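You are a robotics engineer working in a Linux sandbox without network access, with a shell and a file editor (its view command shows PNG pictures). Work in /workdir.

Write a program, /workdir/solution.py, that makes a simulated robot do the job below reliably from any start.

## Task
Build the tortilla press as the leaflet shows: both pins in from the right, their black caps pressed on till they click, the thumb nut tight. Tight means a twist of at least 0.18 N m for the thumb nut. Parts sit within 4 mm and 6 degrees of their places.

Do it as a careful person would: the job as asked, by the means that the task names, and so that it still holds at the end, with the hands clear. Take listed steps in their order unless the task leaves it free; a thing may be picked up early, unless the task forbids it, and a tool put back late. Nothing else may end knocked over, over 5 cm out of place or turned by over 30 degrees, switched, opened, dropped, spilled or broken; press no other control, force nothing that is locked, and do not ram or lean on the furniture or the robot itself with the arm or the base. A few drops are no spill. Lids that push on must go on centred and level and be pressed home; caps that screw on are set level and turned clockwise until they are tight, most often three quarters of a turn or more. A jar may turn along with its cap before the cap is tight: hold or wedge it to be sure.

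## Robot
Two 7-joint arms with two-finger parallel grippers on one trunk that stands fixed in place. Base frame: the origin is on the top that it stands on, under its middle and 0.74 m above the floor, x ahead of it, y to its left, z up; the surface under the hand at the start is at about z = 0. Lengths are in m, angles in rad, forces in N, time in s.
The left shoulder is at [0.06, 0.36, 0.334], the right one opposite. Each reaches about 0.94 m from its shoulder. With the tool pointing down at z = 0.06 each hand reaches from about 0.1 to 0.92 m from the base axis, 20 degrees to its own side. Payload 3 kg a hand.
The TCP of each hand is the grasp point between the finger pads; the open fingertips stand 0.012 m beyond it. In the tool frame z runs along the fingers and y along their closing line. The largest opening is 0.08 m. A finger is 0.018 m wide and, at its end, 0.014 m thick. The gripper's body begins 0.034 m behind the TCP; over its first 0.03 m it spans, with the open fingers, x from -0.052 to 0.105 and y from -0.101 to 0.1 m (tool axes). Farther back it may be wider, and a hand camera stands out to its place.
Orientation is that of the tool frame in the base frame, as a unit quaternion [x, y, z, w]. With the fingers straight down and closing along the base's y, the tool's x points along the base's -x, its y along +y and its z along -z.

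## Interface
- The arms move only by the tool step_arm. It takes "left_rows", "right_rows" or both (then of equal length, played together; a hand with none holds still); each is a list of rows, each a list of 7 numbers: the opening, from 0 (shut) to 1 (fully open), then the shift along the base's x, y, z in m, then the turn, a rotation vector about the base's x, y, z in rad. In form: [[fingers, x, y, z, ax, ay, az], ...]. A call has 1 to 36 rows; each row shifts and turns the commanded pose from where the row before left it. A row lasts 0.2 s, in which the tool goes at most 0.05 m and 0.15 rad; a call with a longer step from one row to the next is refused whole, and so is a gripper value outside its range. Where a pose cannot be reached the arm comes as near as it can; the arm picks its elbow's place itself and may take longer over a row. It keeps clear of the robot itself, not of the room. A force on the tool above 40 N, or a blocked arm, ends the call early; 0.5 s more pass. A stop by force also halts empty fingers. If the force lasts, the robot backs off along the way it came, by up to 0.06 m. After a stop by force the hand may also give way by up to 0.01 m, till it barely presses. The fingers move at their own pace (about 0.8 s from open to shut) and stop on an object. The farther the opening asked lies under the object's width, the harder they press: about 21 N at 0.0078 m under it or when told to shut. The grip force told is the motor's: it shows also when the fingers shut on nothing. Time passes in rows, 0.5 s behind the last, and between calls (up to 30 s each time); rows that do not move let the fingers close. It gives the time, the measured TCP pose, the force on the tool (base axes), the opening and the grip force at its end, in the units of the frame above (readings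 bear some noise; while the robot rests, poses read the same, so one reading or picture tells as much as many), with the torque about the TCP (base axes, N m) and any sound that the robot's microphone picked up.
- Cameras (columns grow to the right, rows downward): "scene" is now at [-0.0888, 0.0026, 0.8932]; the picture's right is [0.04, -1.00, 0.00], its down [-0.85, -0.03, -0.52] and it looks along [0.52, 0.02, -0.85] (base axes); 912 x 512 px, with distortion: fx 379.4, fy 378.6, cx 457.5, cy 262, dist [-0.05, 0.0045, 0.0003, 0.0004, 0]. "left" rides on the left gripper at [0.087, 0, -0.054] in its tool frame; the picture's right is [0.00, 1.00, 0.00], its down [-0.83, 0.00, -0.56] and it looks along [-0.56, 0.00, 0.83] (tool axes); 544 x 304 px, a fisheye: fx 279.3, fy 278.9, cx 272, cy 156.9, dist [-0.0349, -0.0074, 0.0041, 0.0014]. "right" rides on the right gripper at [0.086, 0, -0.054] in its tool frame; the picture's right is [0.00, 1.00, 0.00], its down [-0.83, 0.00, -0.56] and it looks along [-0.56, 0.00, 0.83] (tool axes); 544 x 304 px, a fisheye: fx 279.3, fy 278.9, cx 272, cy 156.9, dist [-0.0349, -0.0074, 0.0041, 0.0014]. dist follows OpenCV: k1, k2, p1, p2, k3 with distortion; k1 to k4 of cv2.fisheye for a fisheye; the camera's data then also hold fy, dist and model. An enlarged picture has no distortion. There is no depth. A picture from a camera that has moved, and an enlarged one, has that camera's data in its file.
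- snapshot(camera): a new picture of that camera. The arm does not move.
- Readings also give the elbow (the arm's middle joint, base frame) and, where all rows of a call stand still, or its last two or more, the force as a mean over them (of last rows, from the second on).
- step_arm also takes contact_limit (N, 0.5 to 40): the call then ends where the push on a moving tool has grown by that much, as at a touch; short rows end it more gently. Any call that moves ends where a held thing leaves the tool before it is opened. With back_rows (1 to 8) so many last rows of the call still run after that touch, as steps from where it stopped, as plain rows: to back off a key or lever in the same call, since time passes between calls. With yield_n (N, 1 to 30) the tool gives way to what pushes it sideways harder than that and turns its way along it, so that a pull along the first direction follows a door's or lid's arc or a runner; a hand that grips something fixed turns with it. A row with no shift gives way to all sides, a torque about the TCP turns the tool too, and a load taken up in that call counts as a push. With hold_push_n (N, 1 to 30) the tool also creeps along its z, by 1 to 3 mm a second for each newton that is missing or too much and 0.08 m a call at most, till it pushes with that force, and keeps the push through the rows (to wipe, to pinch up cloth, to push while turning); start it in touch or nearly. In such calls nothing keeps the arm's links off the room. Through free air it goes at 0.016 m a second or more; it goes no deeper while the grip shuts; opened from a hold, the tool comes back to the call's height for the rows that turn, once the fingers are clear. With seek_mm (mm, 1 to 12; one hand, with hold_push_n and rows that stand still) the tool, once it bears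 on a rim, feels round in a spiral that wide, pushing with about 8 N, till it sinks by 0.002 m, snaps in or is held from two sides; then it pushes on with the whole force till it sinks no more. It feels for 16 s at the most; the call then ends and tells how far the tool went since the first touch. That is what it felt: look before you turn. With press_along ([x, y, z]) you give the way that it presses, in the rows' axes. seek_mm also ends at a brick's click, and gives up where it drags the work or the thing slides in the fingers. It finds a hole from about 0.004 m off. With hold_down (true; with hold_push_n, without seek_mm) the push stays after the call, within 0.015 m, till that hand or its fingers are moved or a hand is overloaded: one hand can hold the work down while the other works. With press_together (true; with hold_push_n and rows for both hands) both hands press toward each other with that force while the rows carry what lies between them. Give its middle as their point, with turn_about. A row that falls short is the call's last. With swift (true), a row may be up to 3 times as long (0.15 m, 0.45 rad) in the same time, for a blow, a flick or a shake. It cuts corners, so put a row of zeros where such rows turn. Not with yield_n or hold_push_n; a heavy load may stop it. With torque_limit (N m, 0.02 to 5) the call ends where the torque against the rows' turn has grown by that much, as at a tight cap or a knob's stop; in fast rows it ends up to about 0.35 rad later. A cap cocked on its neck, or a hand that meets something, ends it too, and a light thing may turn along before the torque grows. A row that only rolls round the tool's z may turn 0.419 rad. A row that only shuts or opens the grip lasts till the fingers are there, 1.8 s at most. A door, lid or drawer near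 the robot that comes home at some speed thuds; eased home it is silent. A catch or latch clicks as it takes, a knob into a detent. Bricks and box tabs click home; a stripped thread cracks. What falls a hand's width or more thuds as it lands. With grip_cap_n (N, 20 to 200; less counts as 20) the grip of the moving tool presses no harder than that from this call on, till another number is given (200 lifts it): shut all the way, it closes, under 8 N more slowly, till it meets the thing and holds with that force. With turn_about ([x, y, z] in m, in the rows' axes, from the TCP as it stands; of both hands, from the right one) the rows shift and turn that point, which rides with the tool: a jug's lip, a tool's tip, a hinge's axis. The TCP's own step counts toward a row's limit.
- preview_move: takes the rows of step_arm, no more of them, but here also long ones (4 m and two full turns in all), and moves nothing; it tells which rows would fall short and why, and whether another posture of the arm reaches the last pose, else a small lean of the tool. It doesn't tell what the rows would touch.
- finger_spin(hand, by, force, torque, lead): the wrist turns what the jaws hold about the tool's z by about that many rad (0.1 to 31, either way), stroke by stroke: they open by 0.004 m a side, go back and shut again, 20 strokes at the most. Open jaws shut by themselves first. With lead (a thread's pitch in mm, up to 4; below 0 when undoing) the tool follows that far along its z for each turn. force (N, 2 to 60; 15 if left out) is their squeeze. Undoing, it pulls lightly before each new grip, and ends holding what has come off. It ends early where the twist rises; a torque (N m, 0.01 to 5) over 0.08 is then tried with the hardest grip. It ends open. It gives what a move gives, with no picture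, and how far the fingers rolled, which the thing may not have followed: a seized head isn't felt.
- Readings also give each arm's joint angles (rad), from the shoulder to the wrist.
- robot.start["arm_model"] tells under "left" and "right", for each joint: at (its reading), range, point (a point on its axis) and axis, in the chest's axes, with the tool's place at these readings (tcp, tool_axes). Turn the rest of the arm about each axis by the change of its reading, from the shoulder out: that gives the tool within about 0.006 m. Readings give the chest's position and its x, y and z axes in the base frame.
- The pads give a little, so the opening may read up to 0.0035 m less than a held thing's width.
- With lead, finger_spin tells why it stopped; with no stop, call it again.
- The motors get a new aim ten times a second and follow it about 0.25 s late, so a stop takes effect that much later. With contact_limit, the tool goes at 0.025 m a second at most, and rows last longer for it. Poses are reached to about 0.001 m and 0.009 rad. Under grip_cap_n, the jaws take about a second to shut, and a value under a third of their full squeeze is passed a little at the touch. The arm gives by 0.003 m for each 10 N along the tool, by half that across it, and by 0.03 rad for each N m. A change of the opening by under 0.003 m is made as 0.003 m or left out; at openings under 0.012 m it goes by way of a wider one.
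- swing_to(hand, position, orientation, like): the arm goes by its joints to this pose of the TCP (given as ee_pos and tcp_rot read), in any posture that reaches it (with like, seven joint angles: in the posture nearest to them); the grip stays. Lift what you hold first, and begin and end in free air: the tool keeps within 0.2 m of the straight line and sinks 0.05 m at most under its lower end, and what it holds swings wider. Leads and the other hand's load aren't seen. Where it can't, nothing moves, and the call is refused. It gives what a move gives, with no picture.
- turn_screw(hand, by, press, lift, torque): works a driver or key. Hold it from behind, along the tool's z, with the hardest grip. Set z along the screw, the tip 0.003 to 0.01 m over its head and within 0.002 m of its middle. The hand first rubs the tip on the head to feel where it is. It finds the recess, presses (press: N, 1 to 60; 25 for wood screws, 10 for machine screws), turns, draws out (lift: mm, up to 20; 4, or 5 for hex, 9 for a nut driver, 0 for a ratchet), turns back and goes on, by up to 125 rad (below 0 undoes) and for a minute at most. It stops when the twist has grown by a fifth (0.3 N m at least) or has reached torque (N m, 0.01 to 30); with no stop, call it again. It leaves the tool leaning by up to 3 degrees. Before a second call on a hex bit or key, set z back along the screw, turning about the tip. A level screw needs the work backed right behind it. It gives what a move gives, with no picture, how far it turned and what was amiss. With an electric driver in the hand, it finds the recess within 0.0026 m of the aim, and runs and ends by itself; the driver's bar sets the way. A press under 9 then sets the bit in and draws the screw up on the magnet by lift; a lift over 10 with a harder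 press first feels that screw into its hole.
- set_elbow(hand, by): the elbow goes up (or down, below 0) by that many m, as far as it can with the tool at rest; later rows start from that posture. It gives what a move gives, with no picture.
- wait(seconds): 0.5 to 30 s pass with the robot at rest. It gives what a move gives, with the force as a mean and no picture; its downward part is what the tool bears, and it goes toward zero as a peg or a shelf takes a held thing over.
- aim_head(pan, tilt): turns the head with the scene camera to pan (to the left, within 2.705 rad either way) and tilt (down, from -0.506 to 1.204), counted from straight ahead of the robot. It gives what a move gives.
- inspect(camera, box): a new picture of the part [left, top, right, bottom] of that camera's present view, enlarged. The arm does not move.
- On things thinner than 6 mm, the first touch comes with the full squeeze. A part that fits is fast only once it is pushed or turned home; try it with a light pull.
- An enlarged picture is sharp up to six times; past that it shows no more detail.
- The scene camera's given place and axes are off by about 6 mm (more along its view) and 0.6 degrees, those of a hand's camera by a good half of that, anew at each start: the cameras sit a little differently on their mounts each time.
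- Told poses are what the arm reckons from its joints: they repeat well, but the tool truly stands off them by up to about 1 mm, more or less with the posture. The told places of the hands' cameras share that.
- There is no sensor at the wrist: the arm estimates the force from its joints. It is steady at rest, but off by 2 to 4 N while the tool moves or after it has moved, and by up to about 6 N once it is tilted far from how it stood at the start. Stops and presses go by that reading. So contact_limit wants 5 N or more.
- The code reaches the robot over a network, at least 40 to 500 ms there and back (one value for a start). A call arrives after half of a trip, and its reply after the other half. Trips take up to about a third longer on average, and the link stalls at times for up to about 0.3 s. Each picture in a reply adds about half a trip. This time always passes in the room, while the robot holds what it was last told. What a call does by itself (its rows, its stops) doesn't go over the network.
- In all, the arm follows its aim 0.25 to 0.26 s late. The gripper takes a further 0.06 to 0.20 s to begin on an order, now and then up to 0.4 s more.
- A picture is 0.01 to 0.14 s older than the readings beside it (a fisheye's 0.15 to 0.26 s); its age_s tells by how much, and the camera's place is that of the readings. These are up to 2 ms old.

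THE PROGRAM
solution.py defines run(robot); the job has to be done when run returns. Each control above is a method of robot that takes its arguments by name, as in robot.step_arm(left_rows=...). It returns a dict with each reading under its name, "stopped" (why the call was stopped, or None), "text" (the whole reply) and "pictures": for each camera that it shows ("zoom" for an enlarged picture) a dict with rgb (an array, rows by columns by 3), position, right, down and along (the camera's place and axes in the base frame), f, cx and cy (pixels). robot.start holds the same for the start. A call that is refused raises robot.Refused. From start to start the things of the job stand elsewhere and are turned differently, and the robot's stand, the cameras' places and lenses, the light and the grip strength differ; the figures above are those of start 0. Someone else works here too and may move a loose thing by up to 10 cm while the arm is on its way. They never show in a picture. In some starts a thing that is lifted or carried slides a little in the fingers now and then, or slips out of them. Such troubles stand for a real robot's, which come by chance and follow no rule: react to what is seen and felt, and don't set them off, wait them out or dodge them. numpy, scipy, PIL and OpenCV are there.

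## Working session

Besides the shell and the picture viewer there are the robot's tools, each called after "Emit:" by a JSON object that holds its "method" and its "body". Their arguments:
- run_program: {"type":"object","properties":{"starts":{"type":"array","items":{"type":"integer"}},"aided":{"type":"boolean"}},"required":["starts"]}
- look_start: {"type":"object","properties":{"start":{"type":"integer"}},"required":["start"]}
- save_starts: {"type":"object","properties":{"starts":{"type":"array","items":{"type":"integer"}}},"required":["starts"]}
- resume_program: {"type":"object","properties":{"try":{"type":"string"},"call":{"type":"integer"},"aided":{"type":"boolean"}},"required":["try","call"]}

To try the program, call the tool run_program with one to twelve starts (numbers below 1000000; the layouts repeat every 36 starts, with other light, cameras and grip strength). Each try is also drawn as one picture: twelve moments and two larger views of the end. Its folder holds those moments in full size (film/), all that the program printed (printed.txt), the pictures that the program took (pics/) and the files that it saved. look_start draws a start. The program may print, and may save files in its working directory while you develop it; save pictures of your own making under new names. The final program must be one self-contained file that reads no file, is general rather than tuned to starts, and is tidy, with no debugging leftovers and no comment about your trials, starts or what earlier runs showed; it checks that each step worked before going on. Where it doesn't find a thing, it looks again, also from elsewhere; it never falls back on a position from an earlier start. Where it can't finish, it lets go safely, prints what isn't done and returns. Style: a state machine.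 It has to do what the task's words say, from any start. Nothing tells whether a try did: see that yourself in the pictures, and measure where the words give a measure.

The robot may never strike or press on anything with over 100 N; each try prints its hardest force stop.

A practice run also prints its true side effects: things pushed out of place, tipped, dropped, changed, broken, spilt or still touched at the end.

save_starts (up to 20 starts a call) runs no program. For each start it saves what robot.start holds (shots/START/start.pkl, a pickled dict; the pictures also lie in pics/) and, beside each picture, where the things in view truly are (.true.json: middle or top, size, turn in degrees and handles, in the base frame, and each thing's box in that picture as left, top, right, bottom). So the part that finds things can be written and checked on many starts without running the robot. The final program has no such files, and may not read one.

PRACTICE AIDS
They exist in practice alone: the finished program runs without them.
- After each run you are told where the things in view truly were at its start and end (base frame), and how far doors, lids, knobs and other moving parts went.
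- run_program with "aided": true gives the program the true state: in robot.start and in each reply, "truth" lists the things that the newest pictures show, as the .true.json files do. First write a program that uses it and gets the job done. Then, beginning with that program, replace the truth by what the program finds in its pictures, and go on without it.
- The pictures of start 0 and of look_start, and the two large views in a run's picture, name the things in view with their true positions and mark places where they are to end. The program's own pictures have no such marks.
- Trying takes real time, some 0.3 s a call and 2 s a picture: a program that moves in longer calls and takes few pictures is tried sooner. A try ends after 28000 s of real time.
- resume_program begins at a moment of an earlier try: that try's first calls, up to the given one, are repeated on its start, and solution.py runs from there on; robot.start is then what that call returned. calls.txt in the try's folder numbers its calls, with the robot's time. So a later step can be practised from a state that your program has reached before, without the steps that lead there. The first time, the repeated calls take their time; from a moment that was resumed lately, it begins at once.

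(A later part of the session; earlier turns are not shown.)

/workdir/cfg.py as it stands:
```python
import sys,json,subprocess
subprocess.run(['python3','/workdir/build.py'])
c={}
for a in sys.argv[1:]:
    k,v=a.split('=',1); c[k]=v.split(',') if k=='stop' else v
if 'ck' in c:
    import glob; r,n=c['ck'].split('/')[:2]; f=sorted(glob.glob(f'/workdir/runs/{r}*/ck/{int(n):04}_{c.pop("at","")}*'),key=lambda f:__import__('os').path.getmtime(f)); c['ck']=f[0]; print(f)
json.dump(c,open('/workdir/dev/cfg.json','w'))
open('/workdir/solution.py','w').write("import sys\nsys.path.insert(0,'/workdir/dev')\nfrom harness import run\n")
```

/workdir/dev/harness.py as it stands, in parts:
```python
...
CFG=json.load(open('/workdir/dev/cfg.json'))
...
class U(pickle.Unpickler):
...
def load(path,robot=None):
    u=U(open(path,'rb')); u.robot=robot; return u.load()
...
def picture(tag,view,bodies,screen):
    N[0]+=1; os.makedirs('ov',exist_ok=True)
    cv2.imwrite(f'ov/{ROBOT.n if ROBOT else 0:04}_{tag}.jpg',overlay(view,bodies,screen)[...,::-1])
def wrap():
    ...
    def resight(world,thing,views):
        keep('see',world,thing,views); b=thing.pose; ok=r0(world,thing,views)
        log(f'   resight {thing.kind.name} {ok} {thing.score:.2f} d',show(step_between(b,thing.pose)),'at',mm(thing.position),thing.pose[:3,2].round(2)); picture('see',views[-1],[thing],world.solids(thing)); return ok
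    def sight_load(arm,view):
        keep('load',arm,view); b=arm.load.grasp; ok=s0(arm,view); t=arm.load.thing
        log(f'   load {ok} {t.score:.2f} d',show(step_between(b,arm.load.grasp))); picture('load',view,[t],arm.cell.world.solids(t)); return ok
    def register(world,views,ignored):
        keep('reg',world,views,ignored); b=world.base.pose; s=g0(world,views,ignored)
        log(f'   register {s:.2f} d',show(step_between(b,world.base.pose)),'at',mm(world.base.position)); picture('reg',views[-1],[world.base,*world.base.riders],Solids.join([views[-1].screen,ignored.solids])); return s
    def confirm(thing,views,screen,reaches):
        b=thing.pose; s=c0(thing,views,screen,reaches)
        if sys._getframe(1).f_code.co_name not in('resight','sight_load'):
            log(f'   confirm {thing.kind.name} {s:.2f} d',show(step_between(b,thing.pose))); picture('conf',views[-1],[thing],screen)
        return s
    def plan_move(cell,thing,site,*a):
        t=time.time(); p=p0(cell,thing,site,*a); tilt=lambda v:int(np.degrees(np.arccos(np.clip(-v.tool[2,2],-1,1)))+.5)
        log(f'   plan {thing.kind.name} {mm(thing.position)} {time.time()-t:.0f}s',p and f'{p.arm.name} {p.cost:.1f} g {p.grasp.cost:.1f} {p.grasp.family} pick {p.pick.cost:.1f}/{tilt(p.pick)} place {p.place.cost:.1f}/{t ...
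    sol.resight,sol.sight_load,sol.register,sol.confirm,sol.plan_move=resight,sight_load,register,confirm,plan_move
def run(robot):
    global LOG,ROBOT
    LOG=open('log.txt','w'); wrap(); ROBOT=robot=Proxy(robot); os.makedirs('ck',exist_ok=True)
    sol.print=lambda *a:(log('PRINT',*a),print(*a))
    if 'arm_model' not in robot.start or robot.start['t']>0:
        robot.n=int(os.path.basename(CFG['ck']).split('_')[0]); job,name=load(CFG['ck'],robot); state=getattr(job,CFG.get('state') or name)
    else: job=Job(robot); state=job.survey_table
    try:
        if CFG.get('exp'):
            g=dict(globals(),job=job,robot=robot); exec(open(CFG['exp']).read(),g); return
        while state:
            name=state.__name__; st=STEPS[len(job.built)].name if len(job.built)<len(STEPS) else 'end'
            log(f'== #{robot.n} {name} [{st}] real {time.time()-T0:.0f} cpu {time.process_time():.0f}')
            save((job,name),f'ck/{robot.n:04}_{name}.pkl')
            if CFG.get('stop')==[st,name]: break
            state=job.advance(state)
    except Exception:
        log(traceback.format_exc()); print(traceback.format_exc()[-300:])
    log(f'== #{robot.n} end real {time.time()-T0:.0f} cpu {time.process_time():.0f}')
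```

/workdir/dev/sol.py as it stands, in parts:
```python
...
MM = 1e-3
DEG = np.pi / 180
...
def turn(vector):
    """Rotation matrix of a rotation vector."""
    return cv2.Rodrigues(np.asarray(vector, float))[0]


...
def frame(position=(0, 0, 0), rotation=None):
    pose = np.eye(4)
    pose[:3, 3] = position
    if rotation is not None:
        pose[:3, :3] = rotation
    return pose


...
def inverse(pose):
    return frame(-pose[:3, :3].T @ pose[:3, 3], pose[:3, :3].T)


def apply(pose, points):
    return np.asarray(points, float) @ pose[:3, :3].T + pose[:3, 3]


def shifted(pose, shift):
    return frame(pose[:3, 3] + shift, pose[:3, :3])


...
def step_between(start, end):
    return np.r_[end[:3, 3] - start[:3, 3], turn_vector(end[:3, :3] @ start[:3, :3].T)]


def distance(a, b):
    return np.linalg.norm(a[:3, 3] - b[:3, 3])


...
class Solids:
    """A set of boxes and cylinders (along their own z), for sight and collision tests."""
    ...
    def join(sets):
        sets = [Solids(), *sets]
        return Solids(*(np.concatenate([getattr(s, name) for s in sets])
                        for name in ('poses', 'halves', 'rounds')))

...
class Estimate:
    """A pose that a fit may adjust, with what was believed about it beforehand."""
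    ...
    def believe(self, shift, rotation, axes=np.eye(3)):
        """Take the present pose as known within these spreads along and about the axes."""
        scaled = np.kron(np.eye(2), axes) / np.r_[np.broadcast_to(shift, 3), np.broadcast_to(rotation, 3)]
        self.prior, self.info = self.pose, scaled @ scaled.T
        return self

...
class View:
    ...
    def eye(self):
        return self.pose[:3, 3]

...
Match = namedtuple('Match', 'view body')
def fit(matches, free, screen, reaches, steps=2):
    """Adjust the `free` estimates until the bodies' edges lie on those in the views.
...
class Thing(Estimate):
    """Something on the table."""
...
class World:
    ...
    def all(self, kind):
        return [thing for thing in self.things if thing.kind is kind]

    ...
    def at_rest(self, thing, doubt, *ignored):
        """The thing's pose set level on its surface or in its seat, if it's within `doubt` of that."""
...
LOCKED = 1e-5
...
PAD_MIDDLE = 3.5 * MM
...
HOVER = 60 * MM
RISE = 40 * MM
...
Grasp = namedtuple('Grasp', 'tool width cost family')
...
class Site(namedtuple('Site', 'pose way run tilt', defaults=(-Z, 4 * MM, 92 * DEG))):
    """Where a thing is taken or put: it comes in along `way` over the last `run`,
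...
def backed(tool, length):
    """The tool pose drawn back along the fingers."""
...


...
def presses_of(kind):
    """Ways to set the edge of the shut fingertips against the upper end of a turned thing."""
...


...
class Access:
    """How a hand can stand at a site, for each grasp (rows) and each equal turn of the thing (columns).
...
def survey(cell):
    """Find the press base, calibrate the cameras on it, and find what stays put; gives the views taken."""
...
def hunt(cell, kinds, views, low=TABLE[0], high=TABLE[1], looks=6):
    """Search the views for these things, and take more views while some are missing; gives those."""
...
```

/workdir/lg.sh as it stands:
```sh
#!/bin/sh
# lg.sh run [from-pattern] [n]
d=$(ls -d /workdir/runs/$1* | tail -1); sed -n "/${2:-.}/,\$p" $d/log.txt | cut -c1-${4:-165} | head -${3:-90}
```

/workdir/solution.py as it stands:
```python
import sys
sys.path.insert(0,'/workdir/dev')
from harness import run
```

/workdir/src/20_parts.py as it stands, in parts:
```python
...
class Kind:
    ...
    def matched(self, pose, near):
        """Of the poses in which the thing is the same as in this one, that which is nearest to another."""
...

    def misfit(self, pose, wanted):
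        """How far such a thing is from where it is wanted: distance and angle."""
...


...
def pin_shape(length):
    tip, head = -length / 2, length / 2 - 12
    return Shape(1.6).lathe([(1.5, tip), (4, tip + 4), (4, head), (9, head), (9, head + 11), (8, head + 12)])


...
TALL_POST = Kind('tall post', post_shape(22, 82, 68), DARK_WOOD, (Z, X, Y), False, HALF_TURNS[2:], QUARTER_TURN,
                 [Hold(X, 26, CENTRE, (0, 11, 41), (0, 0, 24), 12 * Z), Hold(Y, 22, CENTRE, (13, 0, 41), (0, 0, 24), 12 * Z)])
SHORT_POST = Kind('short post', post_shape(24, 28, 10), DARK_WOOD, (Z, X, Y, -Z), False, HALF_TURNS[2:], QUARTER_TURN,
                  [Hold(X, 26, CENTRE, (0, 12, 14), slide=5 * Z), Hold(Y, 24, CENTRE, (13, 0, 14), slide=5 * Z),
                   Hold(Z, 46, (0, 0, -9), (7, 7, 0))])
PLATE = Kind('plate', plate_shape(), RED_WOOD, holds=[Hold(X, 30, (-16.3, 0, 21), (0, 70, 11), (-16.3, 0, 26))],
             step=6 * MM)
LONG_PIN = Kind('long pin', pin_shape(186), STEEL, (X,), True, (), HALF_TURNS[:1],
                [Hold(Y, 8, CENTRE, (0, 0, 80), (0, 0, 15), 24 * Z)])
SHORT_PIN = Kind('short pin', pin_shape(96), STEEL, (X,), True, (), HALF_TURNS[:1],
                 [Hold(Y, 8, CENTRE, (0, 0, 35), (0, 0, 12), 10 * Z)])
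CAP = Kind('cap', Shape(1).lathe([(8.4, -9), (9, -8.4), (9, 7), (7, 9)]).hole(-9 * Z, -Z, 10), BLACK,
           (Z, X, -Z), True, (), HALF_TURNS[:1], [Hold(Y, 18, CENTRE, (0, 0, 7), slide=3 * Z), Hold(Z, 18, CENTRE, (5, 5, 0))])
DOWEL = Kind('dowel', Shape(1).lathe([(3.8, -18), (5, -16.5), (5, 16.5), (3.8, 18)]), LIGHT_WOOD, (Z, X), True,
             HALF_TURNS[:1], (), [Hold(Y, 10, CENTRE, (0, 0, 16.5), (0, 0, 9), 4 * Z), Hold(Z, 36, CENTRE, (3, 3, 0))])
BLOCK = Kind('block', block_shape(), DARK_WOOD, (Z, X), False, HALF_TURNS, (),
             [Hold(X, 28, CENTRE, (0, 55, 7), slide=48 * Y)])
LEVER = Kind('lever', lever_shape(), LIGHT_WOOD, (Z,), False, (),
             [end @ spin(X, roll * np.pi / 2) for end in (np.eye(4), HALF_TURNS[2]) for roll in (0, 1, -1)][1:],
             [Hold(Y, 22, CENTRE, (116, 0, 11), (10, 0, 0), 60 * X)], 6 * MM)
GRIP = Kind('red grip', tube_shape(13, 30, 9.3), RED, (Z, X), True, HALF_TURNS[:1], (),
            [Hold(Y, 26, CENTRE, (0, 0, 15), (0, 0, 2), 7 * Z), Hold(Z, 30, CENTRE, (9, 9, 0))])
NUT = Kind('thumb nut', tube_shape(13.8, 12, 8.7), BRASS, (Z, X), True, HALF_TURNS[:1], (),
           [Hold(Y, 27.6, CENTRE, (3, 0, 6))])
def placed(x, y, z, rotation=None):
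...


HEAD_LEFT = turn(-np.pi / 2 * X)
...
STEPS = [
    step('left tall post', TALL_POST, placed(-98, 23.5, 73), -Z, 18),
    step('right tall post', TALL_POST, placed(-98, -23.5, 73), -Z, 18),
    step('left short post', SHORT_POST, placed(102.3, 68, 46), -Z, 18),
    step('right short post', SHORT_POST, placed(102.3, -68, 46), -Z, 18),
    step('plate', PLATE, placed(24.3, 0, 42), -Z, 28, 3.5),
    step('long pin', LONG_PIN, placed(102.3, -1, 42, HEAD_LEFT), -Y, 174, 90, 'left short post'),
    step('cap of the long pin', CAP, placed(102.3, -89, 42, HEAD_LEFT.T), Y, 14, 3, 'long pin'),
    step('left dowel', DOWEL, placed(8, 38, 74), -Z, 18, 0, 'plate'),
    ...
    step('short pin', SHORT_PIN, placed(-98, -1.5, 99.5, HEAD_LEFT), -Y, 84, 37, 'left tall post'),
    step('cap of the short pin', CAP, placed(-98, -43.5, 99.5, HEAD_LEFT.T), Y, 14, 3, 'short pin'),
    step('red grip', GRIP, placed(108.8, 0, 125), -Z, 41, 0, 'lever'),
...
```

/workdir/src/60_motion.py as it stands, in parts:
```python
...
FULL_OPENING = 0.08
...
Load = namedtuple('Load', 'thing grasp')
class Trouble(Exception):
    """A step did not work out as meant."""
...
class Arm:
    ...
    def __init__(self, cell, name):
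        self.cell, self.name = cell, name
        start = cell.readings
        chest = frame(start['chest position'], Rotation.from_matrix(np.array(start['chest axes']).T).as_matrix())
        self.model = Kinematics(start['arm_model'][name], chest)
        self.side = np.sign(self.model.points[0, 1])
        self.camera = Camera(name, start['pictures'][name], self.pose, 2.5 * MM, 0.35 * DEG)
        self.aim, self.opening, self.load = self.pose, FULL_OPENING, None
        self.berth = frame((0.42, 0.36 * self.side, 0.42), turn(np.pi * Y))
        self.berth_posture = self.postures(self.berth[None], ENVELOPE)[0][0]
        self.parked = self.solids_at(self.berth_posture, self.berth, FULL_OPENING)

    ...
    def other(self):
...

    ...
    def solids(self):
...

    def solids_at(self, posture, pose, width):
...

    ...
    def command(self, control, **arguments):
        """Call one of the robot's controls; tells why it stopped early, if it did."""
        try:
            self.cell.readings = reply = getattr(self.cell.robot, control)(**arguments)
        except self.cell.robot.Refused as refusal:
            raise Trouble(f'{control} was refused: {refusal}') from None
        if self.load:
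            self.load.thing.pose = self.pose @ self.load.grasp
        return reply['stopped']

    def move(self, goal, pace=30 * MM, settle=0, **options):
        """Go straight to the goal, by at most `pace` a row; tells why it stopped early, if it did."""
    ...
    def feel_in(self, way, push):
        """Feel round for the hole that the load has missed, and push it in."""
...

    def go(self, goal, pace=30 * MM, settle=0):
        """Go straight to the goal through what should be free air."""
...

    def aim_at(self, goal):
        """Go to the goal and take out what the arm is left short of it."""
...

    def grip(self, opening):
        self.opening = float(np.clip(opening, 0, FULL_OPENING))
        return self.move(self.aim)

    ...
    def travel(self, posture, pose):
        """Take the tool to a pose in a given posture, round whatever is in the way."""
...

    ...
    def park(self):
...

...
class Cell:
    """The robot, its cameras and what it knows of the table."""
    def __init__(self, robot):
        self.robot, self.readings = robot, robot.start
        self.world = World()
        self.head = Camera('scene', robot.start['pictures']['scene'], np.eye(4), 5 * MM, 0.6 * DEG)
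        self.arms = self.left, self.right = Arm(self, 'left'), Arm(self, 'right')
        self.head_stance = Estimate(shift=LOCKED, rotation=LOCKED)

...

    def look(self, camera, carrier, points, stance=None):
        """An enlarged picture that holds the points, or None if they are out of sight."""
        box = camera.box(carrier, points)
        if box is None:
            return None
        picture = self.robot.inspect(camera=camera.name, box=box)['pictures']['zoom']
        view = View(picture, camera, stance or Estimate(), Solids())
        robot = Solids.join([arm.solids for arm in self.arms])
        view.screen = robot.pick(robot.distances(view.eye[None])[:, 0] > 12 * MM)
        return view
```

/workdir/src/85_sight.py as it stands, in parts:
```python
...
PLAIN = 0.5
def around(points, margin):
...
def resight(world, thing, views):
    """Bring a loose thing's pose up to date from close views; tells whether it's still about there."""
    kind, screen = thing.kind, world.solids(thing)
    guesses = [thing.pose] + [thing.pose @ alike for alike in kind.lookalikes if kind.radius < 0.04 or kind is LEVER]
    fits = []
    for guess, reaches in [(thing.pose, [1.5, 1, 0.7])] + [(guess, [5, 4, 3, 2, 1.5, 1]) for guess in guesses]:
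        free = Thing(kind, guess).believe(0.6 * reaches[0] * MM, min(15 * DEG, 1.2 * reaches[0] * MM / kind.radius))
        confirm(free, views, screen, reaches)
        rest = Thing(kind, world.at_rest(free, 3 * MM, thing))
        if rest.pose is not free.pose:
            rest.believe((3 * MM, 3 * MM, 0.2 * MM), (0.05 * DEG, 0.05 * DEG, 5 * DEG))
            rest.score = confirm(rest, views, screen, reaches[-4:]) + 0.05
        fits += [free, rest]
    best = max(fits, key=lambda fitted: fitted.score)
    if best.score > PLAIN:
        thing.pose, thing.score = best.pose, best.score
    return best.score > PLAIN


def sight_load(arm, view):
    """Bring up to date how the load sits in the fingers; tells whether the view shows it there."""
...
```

```bash
cd /workdir && python3 - <<'E'
p='src/20_parts.py'; s=open(p).read()
s=s.replace("[(1.5, tip), (4, tip + 4),","[(2, tip - 0.7), (4, tip + 2.3),")
s=s.replace("[(8.4, -9), (9, -8.4), (9, 7), (7, 9)]","[(8, -9), (9, -8), (9, 7), (7, 9)]")
s=s.replace("placed(102.3, -89, 42, HEAD_LEFT.T), Y, 14, 3,","placed(102.3, -91, 42, HEAD_LEFT.T), Y, 13, 0,")
s=s.replace("placed(-98, -43.5, 99.5, HEAD_LEFT.T), Y, 14, 3,","placed(-98, -46.5, 99.5, HEAD_LEFT.T), Y, 13, 0,")
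open(p,'w').write(s)

p='src/60_motion.py'; s=open(p).read()
s=s.replace('''        self.aim, self.opening, self.load = self.pose, FULL_OPENING, None
''','''        self.aim, self.opening, self.load, self.exits = self.pose, FULL_OPENING, None, []
''')
s=s.replace('''        if self.load:
            self.load.thing.pose = self.pose @ self.load.grasp
        return reply['stopped']''','''        self.cell.sounds += str(reply.get('heard', ''))
        for arm in self.cell.arms:
            if arm.load:
                arm.load.thing.pose = arm.pose @ arm.load.grasp
        return reply['stopped']''')
s=s.replace('''    def grip(self, opening):''','''    def withdraw(self):
        """Go back to free air by the way that was noted on going in."""
        while self.exits:
            self.go(self.exits.pop(0), pace=15 * MM, settle=0 if self.exits else 2)

    def grip(self, opening):''')
s=s.replace('''        self.robot, self.readings = robot, robot.start
''','''        self.robot, self.readings, self.sounds = robot, robot.start, ''
''')
s=s.replace('''    def look(self, camera, carrier, points, stance=None):''','''    def squeeze(self, shift):
        """Shift the right hand by that much, and the left one against it."""
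        rows = {}
        for arm, share in ((self.left, -shift), (self.right, shift)):
            rows.update(arm.rows([np.r_[share, 0, 0, 0], np.zeros(6), np.zeros(6)]))
            arm.aim = shifted(arm.aim, share)
        return self.right.command('step_arm', **rows)

    def look(self, camera, carrier, points, stance=None):''')
open(p,'w').write(s)

p='src/85_sight.py'; s=open(p).read()
s=s.replace("thing.pose, thing.score = best.pose, best.score\n    return best.score > PLAIN\n\n\ndef sight_load","thing.pose, thing.score = kind.matched(best.pose, thing.pose), best.score\n    return best.score > PLAIN\n\n\ndef sight_load")
old=s[s.index("def sight_load"):s.index("def register")]
new='''def sight_load(arm, views):
    """Bring up to date how the load sits in the fingers; tells whether the views show it there."""
    thing, tool = arm.load.thing, arm.pose
    screen = arm.cell.world.solids(thing)

    def fitted(slip, loose, reaches):
        aside, down, pitch = slip
        pivot = tool @ frame((aside, 0, PAD_MIDDLE + down), turn(Y * pitch)) @ frame(-Z * PAD_MIDDLE)
        guess = Thing(thing.kind, pivot @ arm.load.grasp)
        guess.believe(np.array([loose, 0.3, loose]) * MM, np.array([0.4, 1.5 * loose, 0.6]) * DEG, tool[:3, :3])
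        confirm(guess, views, screen, reaches)
        return guess

    best = fitted((0, 0, 0), 0.25, [1.5, 1, 0.7, 0.5])
    best.score += 0.05
    for slip in itertools.product((0, 5 * MM), (0, 4 * MM, 9 * MM), np.array([0, 12, -12, 30, -30]) * DEG):
        best = max(best, fitted(slip, 3 if any(slip) else 1.5, [3, 2, 1.5, 1, 0.7, 0.5]), key=lambda guess: guess.score)
        if best.score > 0.62:
            break
    if best.score > PLAIN:
        thing.pose, thing.score = best.pose, best.score
        arm.load = Load(thing, inverse(tool) @ best.pose)
    return best.score > PLAIN


def witness(cell, points, ignored):
    """A picture of the points by the scene camera, lined up with the press."""
    world = cell.world
    view = cell.look(cell.head, np.eye(4), points, Estimate(shift=1.5 * MM, rotation=LOCKED))
    press = [world.base, *world.base.riders]
    fit([Match(view, thing) for thing in press], [view.stance], world.solids(ignored, *press), np.array([3, 2, 1.5, 1]) * MM)
    return view


'''
s=s.replace(old,new)
open(p,'w').write(s)
p='dev/harness.py'; s=open(p).read()
s=s.replace("picture('load',view,[t],arm.cell.world.solids(t)); return ok","[picture('load'+'h'*i,v,[t],arm.cell.world.solids(t)) for i,v in enumerate(view)]; return ok")
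s=s.replace("not in('resight','sight_load')","not in('resight','fitted')")
s=s.replace("state=getattr(job,CFG.get('state') or name)","state=getattr(job,CFG.get('state') or name); upgrade(job)")
s=s.replace("def run(robot):","""def upgrade(job):
    for a in job.cell.arms: a.__dict__.setdefault('exits',[])
    job.cell.__dict__.setdefault('sounds','')
    for k in ('beside',): job.__dict__.setdefault(k,None)
def run(robot):""")
open(p,'w').write(s)
E
cat > src/90_job.py <<'E'


# ---------------------------------------------------------------- the job

ENTRY_GAP = 4 * MM
SEATED = 3.5 * MM
TOUCH = 8
SEATING_PUSH = 12
CAP_PUSH = 32
NUT_TWIST = 0.28
NUT_LEAD = 1.25
ATTEMPTS = 8
PINS = LONG_PIN, SHORT_PIN
PARTS = [*PINS, TALL_POST, TALL_POST, PLATE, LEVER, BLOCK, GRIP, NUT, SHORT_POST, SHORT_POST, CAP, CAP, DOWEL, DOWEL]


class Job:
    """The state machine. Each state is a method that returns the next one."""

    def __init__(self, robot):
        self.cell = Cell(robot)
        self.world = self.cell.world
        self.built, self.troubles = {}, Counter()
        self.part = self.plan = self.bracing = self.beside = None
        self.direct = False

    def run(self):
        state = self.survey_table
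        while state:
            state = self.advance(state)

    def advance(self, state):
        return state()

    @property
    def step(self):
        return STEPS[len(self.built)]

    @property
    def arm(self):
        return self.plan.arm

    def seat(self, step):
        """The step's site with the part all the way in, following the part that it goes into."""
        base = self.world.base.pose
        site = Site(base @ step.seat, base[:3, :3] @ step.way, step.run + ENTRY_GAP, (3 if step.kind is NUT else 92) * DEG)
        if step.anchor:
            meant = base @ next(other.seat for other in STEPS if other.name == step.anchor)
            mouth = site.mouth(step.kind)
            site = site._replace(pose=shifted(site.pose, apply(self.built[step.anchor].pose @ inverse(meant), mouth) - mouth))
        return site

    def goal(self):
        """The site where the fingers are to let go of the present part."""
        site, short = self.seat(self.step), self.step.short
        return site._replace(pose=shifted(site.pose, -site.way * short), run=site.run - short)

    # -------- finding and taking a part

    def survey_table(self):
        hunt(self.cell, PARTS, survey(self.cell))
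        for thing in self.world.things:
            if thing.kind.holds:
                thing.pose = self.world.at_rest(thing, 3 * MM)
        return self.choose

    def choose(self):
        if len(self.built) == len(STEPS):
            return self.finish
        loose = [thing for thing in self.world.all(self.step.kind) if thing not in self.built.values()]
        site, self.beside = self.goal(), None
        if self.step.kind is CAP:
            left, self.bracing = self.cell.left, self.behind(self.cell.left, self.built[self.step.anchor], ENTRY_GAP)
            self.beside = left.solids_at(self.bracing.empty, self.bracing.tool, 0)
        plans = [(plan, thing) for thing in ([self.part] if self.part in loose else loose)
                 for plan in [plan_move(self.cell, thing, site, self.beside)] if plan]
        if not plans:
            raise Trouble(f'no way to take the {self.step.name}')
        self.plan, self.part = min(plans, key=lambda pair: pair[0].cost)
        self.direct = self.plan.site is site
        return self.approach

    def approach(self):
        """Come over the part and look at it from two heights."""
        arm, part, pick = self.arm, self.part, self.plan.pick
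        arm.other.park()
        arm.grip(pick.opening)
        arm.travel(pick.empty, backed(pick.tool, HOVER))
        planned, stance, views = self.plan.origin.pose, Estimate(), []
        for height in (HOVER, HOVER / 2):
            if views:
                arm.exits = [arm.aim]
                arm.aim_at(backed(part.pose @ inverse(planned) @ pick.tool, height))
            views.append(arm.look(around(part.corners, 8 * MM), stance))
            if not resight(self.world, part, views):
                raise Trouble(f'the {self.step.name} is not where it was')
            change = step_between(planned, part.pose)
            if np.linalg.norm(change[:3]) > 4 * MM or np.linalg.norm(change[3:]) > 7 * DEG:
                arm.withdraw()
                return self.choose
        return self.grasp

    def grasp(self):
        arm, part, plan = self.arm, self.part, self.plan
        tool = part.pose @ inverse(plan.origin.pose) @ plan.pick.tool
        if distance(arm.aim, backed(tool, HOVER / 2)) > MM:
            arm.go(backed(tool, HOVER / 2))
        if arm.move(tool, contact_limit=TOUCH, settle=3) and distance(arm.pose, tool) > 2.5 * MM:
            raise Trouble(f'the hand met something on its way to the {self.step.name}')
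        arm.grip(0)
        if not -4 * MM < arm.width - plan.grasp.width < 3 * MM:
            raise Trouble(f'the fingers did not get hold of the {self.step.name}')
        off_centre = (inverse(arm.pose) @ tool)[1, 3]
        arm.load = Load(part, frame(-Y * off_centre) @ inverse(arm.pose) @ part.pose)
        arm.exits = [plan.origin.above @ arm.aim]
        arm.withdraw()
        return self.carry

    # -------- putting it in

    def look_at_load(self, mouth=None):
        """Check how the part sits in the fingers; gives the hand's view, which also takes in the mouth."""
        arm, part = self.arm, self.part
        points = part.corners if mouth is None else np.r_[part.corners, around(mouth[None], 25 * MM)]
        views = [arm.look(around(points, 5 * MM))]
        if part.kind in PINS and mouth is not None:
            views.append(witness(self.cell, around(np.array([mouth, part.position]), 40 * MM), part))
        if not sight_load(arm, views):
            raise Trouble(f'the {self.step.name} is not seen in the fingers')
        views[0].screen = Solids.join([views[0].screen, part.solids])
        return views[0]

    def carry(self):
        arm, part = self.arm, self.part
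        self.look_at_load()
        site = self.goal() if self.direct else self.plan.site
        held = Grasp(inverse(arm.load.grasp), self.plan.grasp.width, 0, None)
        place = Access(self.cell, part, site, [held], self.beside if self.direct else None, 2 * MM).best(arm)
        if not place:
            raise Trouble(f'the {self.step.name} cannot be put in as it is held')
        self.plan = self.plan._replace(site=site, place=place)
        arm.travel(place.loaded, site.above @ place.tool)
        return self.lay_down if not self.direct else self.brace if self.beside else self.line_up

    def tool_for(self, site):
        """The pose of the tool in which its load is at the site."""
        return self.part.kind.matched(site.pose, self.part.pose) @ inverse(self.arm.load.grasp)

    def lay_down(self):
        arm, site = self.arm, self.plan.site
        self.look_at_load()
        tool, arm.exits = self.tool_for(site), [arm.aim]
        arm.aim_at(site.entry @ tool)
        arm.move(shifted(tool, -Z * 0.5 * MM), contact_limit=TOUCH, settle=2)
        self.let_go()
        return self.choose

    def line_up(self):
        """Bring the part before its hole, measuring it against the press."""
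        arm, step, views = self.arm, self.step, []
        arm.exits = [arm.aim]
        for _ in range(3):
            views = views[:1] + [self.look_at_load(self.goal().mouth(step.kind))]
            if step.kind not in PINS:
                if register(self.world, views, self.part) < PLAIN:
                    raise Trouble('the press is not where it was')
                if step.anchor:
                    self.confirm_built(step.anchor, views)
            site = self.goal()
            tool = site.entry @ self.tool_for(site)
            if distance(arm.pose, tool) < 0.7 * MM:
                break
            arm.aim_at(tool)
        self.plan = self.plan._replace(site=site)
        return self.insert

    def confirm_built(self, name, views):
        """Fit a part that is in its place, within the play that it has there; gives how well the views show it."""
        step, part = next(step for step in STEPS if step.name == name), self.built.get(name, self.part)
        if step.way[1]:
            part.believe(np.array([0.1, 0.1, 2]) * MM, 0.02 * DEG, part.pose[:3, :3])
        else:
            part.believe(np.array([1, 1, 0.4]) * MM, np.array([0.5, 0.5, 2]) * DEG)
        return confirm(part, views, self.world.solids(part, self.part), [3, 2, 1.5, 1, 0.7])

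    def still_to_go(self):
        site = self.plan.site
        return (site.pose[:3, 3] - self.part.position) @ site.way

    def insert(self):
        arm, site, kind = self.arm, self.plan.site, self.step.kind
        arm.exits.insert(0, arm.aim)
        self.cell.sounds = ''
        arm.move(shifted(arm.aim, site.way * (self.still_to_go() + 0.5 * MM)), 5 * MM, 2, contact_limit=TOUCH)
        if self.still_to_go() > SEATED and site.way[2] < -0.9:
            arm.feel_in(site.way, SEATING_PUSH)
        if self.still_to_go() > SEATED:
            raise Trouble(f'the {self.step.name} does not go in')
        if kind in (CAP, NUT):
            return self.press_cap if kind is CAP else self.screw_nut
        self.let_go()
        return self.push_pin if kind in PINS else self.verify

    def let_go(self):
        arm = self.arm
        arm.load, arm.exits = None, [backed(arm.aim, HOVER)]
        arm.grip(self.plan.place.opening)
        arm.withdraw()

    # -------- pins, caps and the nut

    def behind(self, arm, thing, run, pose=None):
        """How the arm can set its shut fingertips against the end of a pin or a cap, coming from `run` away."""
        pose = thing.pose if pose is None else pose
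        visit = Access(self.cell, thing, Site(pose, -pose[:3, 2], run), presses_of(thing.kind)).best(arm)
        if not visit:
            raise Trouble(f'the {arm.name} hand cannot get behind the {thing.kind.name}')
        return visit

    def come_behind(self, arm, visit, back):
        """Shut the fingers and bring them to that shift from where they are to press."""
        arm.grip(0)
        arm.travel(visit.loaded, shifted(visit.tool, back + RISE * Z))
        arm.exits = [arm.aim]
        arm.aim_at(shifted(visit.tool, back))

    def push_pin(self):
        arm, pin, seat = self.arm, self.part, self.seat(self.step)
        run = (seat.pose[:3, 3] - pin.position) @ seat.way + 2 * ENTRY_GAP
        visit = self.behind(arm, pin, run, seat.pose)
        self.come_behind(arm, visit, -seat.way * run)
        arm.move(visit.tool, pace=5 * MM, contact_limit=TOUCH, settle=2)
        pin.pose = shifted(seat.pose, arm.pose[:3, 3] - visit.tool[:3, 3])
        arm.exits = [backed(shifted(arm.aim, -seat.way * 10 * MM), HOVER / 2)]
        arm.withdraw()
        return self.verify

    def brace(self):
        """Set the left fingertips against the head of the pin."""
        arm, way = self.cell.left, self.seat(self.step).way
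        self.come_behind(arm, self.bracing, way * ENTRY_GAP)
        arm.exits = [shifted(arm.aim, way * ENTRY_GAP + RISE * Z)]
        arm.go(self.bracing.tool, settle=2)
        return self.line_up

    def press_cap(self):
        """Squeeze cap and pin between the hands, little by little, until the cap snaps on."""
        cell, way, strokes = self.cell, self.plan.site.way, 0
        while 'snap' not in cell.sounds and -self.arm.force @ way < CAP_PUSH and strokes < 12:
            cell.squeeze(way * 2 * MM)
            strokes += 1
        cell.squeeze(-way * (2 * strokes + 1) * MM)
        cell.left.withdraw()
        if 'snap' not in cell.sounds:
            raise Trouble(f'the {self.step.name} does not click')
        self.let_go()
        return self.verify

    def screw_nut(self):
        arm = self.arm
        for _ in range(4):
            stopped = arm.command('finger_spin', hand=arm.name, by=31, force=20, torque=NUT_TWIST, lead=NUT_LEAD)
            arm.load, arm.aim = None, arm.pose
            if stopped:
                break
        self.let_go()
        return self.verify

    # -------- checking

    def verify(self):
        arm, part, step = self.arm, self.part, self.step
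        seat = self.seat(step).pose
        part.pose = seat
        views = [arm.look(around(part.corners, 20 * MM))]
        register(self.world, views, part)
        part.pose = seat = self.seat(step).pose
        score = self.confirm_built(step.name, views)
        off, askew = part.kind.misfit(part.pose, seat)
        if score < PLAIN or off > 2.5 * MM or askew > 4 * DEG:
            raise Trouble(f'the {step.name} is not in its place')
        self.built[step.name] = part
        self.world.base.riders.append(part)
        return self.choose

    def finish(self):
        for arm in self.cell.arms:
            arm.park()


def run(robot):
    Job(robot).run()
E
python3 cfg.py keep=1 ck=015_start2/274 at=insert
```

```text
['/workdir/runs/015_start2/ck/0274_insert.pkl']
```

Emit:
{"method": "resume_program", "body": {"try": "015_start2", "call": 274}}

```text
start 2: the program ran to its end; ended at 460 s after 8 calls; force stops 0; side effects: none; picture: runs/017_start2/film.png
truly, at the start (base frame, m): short post middle [0.64, -0.148, 0.029], turned -14.0 degrees; tall post middle [0.585, -0.211, 0.058], turned 92.0 degrees; short post middle [0.645, -0.318, 0.029], turned 10.0 degrees; tall post middle [0.583, -0.151, 0.058], turned 92.0 degrees; press plate middle [0.432, -0.268, 0.027], turned -174.0 degrees; dowel middle [0.333, 0.186, 0.024], turned 67.0 degrees; dowel middle [0.297, 0.357, 0.018], turned -55.0 degrees; pressure block middle [0.435, 0.254, 0.013], turned 90.0 degrees; press lever middle [0.5, 0.29, 0.038], turned -180.0 degrees; red grip middle [0.344, 0.266, 0.021], turned -25.0 degrees; long pin middle [0.62, 0.288, 0.022], turned 78.0 degrees; short pin middle [0.565, 0.256, 0.022], turned 87.0 degrees; thumb nut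 middle [0.314, 0.432, 0.009], turned -75.0 degrees; pin cap middle [0.645, -0.279, 0.015], turned 92.0 degrees; pin cap middle [0.608, -0.09, 0.009], turned 10.0 degrees; pin board middle [0.49, 0.284, 0.012], turned 90.0 degrees
truly, at the end (base frame, m): short post middle [0.582, -0.044, 0.037], turned -90.0 degrees; tall post middle [0.382, 0.047, 0.064], turned 90.0 degrees; short post middle [0.582, 0.092, 0.037], turned 90.0 degrees; tall post middle [0.382, 0.0, 0.064], turned 90.0 degrees; press plate middle [0.504, 0.024, 0.053], turned 90.0 degrees; dowel middle [0.333, 0.186, 0.024], turned 67.0 degrees; dowel middle [0.297, 0.357, 0.018], turned -55.0 degrees; pressure block middle [0.435, 0.254, 0.013], turned 90.0 degrees; press lever middle [0.5, 0.289, 0.038], turned -180.0 degrees; red grip middle [0.344, 0.266, 0.021], turned -25.0 degrees; long pin middle [0.583, 0.022, 0.042], turned 88.0 degrees; short pin middle [0.565, 0.256, 0.022], turned 92.0 degrees; thumb nut middle [0.314, 0.432, 0.009], turned -75.0 degrees; pin cap middle [0.583, -0.068, 0.042], turned -180.0 degrees; pin cap middle [0.608, -0.09, 0.009], turned 10.0 degrees; press base middle [0.48, 0.024, 0.016], turned 90.0 degrees
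/dev/harness.py", line 86, in run
    state=job.advance(state)
  File "/workdir/dev/sol.py", line 2125, in advance
    return state()
  File "/workdir/dev/sol.py", line 2373, in verify
    raise Trouble(f'the {step.name} is not in its place')
sol.Trouble: the cap of the long pin is not in its place
```

```bash
cd /workdir && ./lg.sh 017 . 200 150 | grep -v "swing_to\|0. 0. 0.\]  ->"
```

```text
== #274 insert [cap of the long pin] real 1 cpu 1
  #275 t451 r 6r [ 0.1 15.5  0. ] {'contact_limit': 8} -> [582.6 -75.8  46.6] F[ 1.7 -2.2  1.9] w17.0 STOP
      stopped in row 6 (right hand): touch
== #275 press_cap [cap of the long pin] real 4 cpu 1
  #276 t452 l 3r [-0. -2. -0.]  -> [582.5 129.1  48.8] F[0.5 4.  1.5] w0.0 
  #276 t452 r 3r [0. 2. 0.]  -> [582.4 -75.7  46.7] F[ 2.1 -4.7  1.1] w17.0 
  #277 t454 l 3r [-0. -2. -0.]  -> [583.2 129.   48.9] F[-0.9  8.2  1.4] w0.0 
  #277 t454 r 3r [0. 2. 0.]  -> [583.  -75.4  46.7] F[ 0.5 -9.   1.5] w17.0 
  #278 t455 l 3r [-0. -2. -0.]  -> [583.3 129.   49.1] F[-0.9 10.8  1.6] w0.0 
  #278 t455 r 3r [0. 2. 0.]  -> [583.  -74.5  46.7] F[ -0.9 -11.4   1.9] w17.0 
      heard: snap
  #279 t456 l 3r [0. 7. 0.]  -> [582.4 130.   48.1] F[ 0.2 -1.3  1.9] w0.0 
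  #279 t456 r 3r [-0. -7. -0.]  -> [582.7 -74.8  46.6] F[1.5 1.8 0.7] w17.0 
  #281 t459 r 6r [ -2.6 -40.7  44. ]  -> [ 579.7 -117.8   90.1] F[ 0.1 -1.1  0.1] w34.0 
== #281 verify [cap of the long pin] real 14 cpu 1
   register 0.72 d [-0.3 -0.  -0.2] [0.  0.1 0.4] at [479.8  22.9  -0.6]
   confirm cap 0.48 d [0.4 0.1 0.1] [0. 0. 0.]
Traceback (most recent call last):
  File "/workdir/dev/harness.py", line 86, in run
    state=job.advance(state)
  File "/workdir/dev/sol.py", line 2125, in advance
    return state()
  File "/workdir/dev/sol.py", line 2373, in verify
    raise Trouble(f'the {step.name} is not in its place')
sol.Trouble: the cap of the long pin is not in its place

== #282 end real 15 cpu 1
```

```bash
cd /workdir; ls; wc -l src/*.py; ls runs | tail -5
```

```text
build.py
cfg.py
dev
exp
lg.sh
mont.py
ov.py
pics
runs
shots
solution.py
src
start0
tr.py
v
   328 src/10_geometry.py
   207 src/20_parts.py
   183 src/30_fit.py
    57 src/35_world.py
   372 src/40_find.py
   108 src/50_arm.py
   346 src/60_motion.py
   302 src/70_grasps.py
   107 src/80_survey.py
    82 src/85_sight.py
   292 src/90_job.py
  2384 total
013_start5
014_start2
015_start2
016_start2
017_start2
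```

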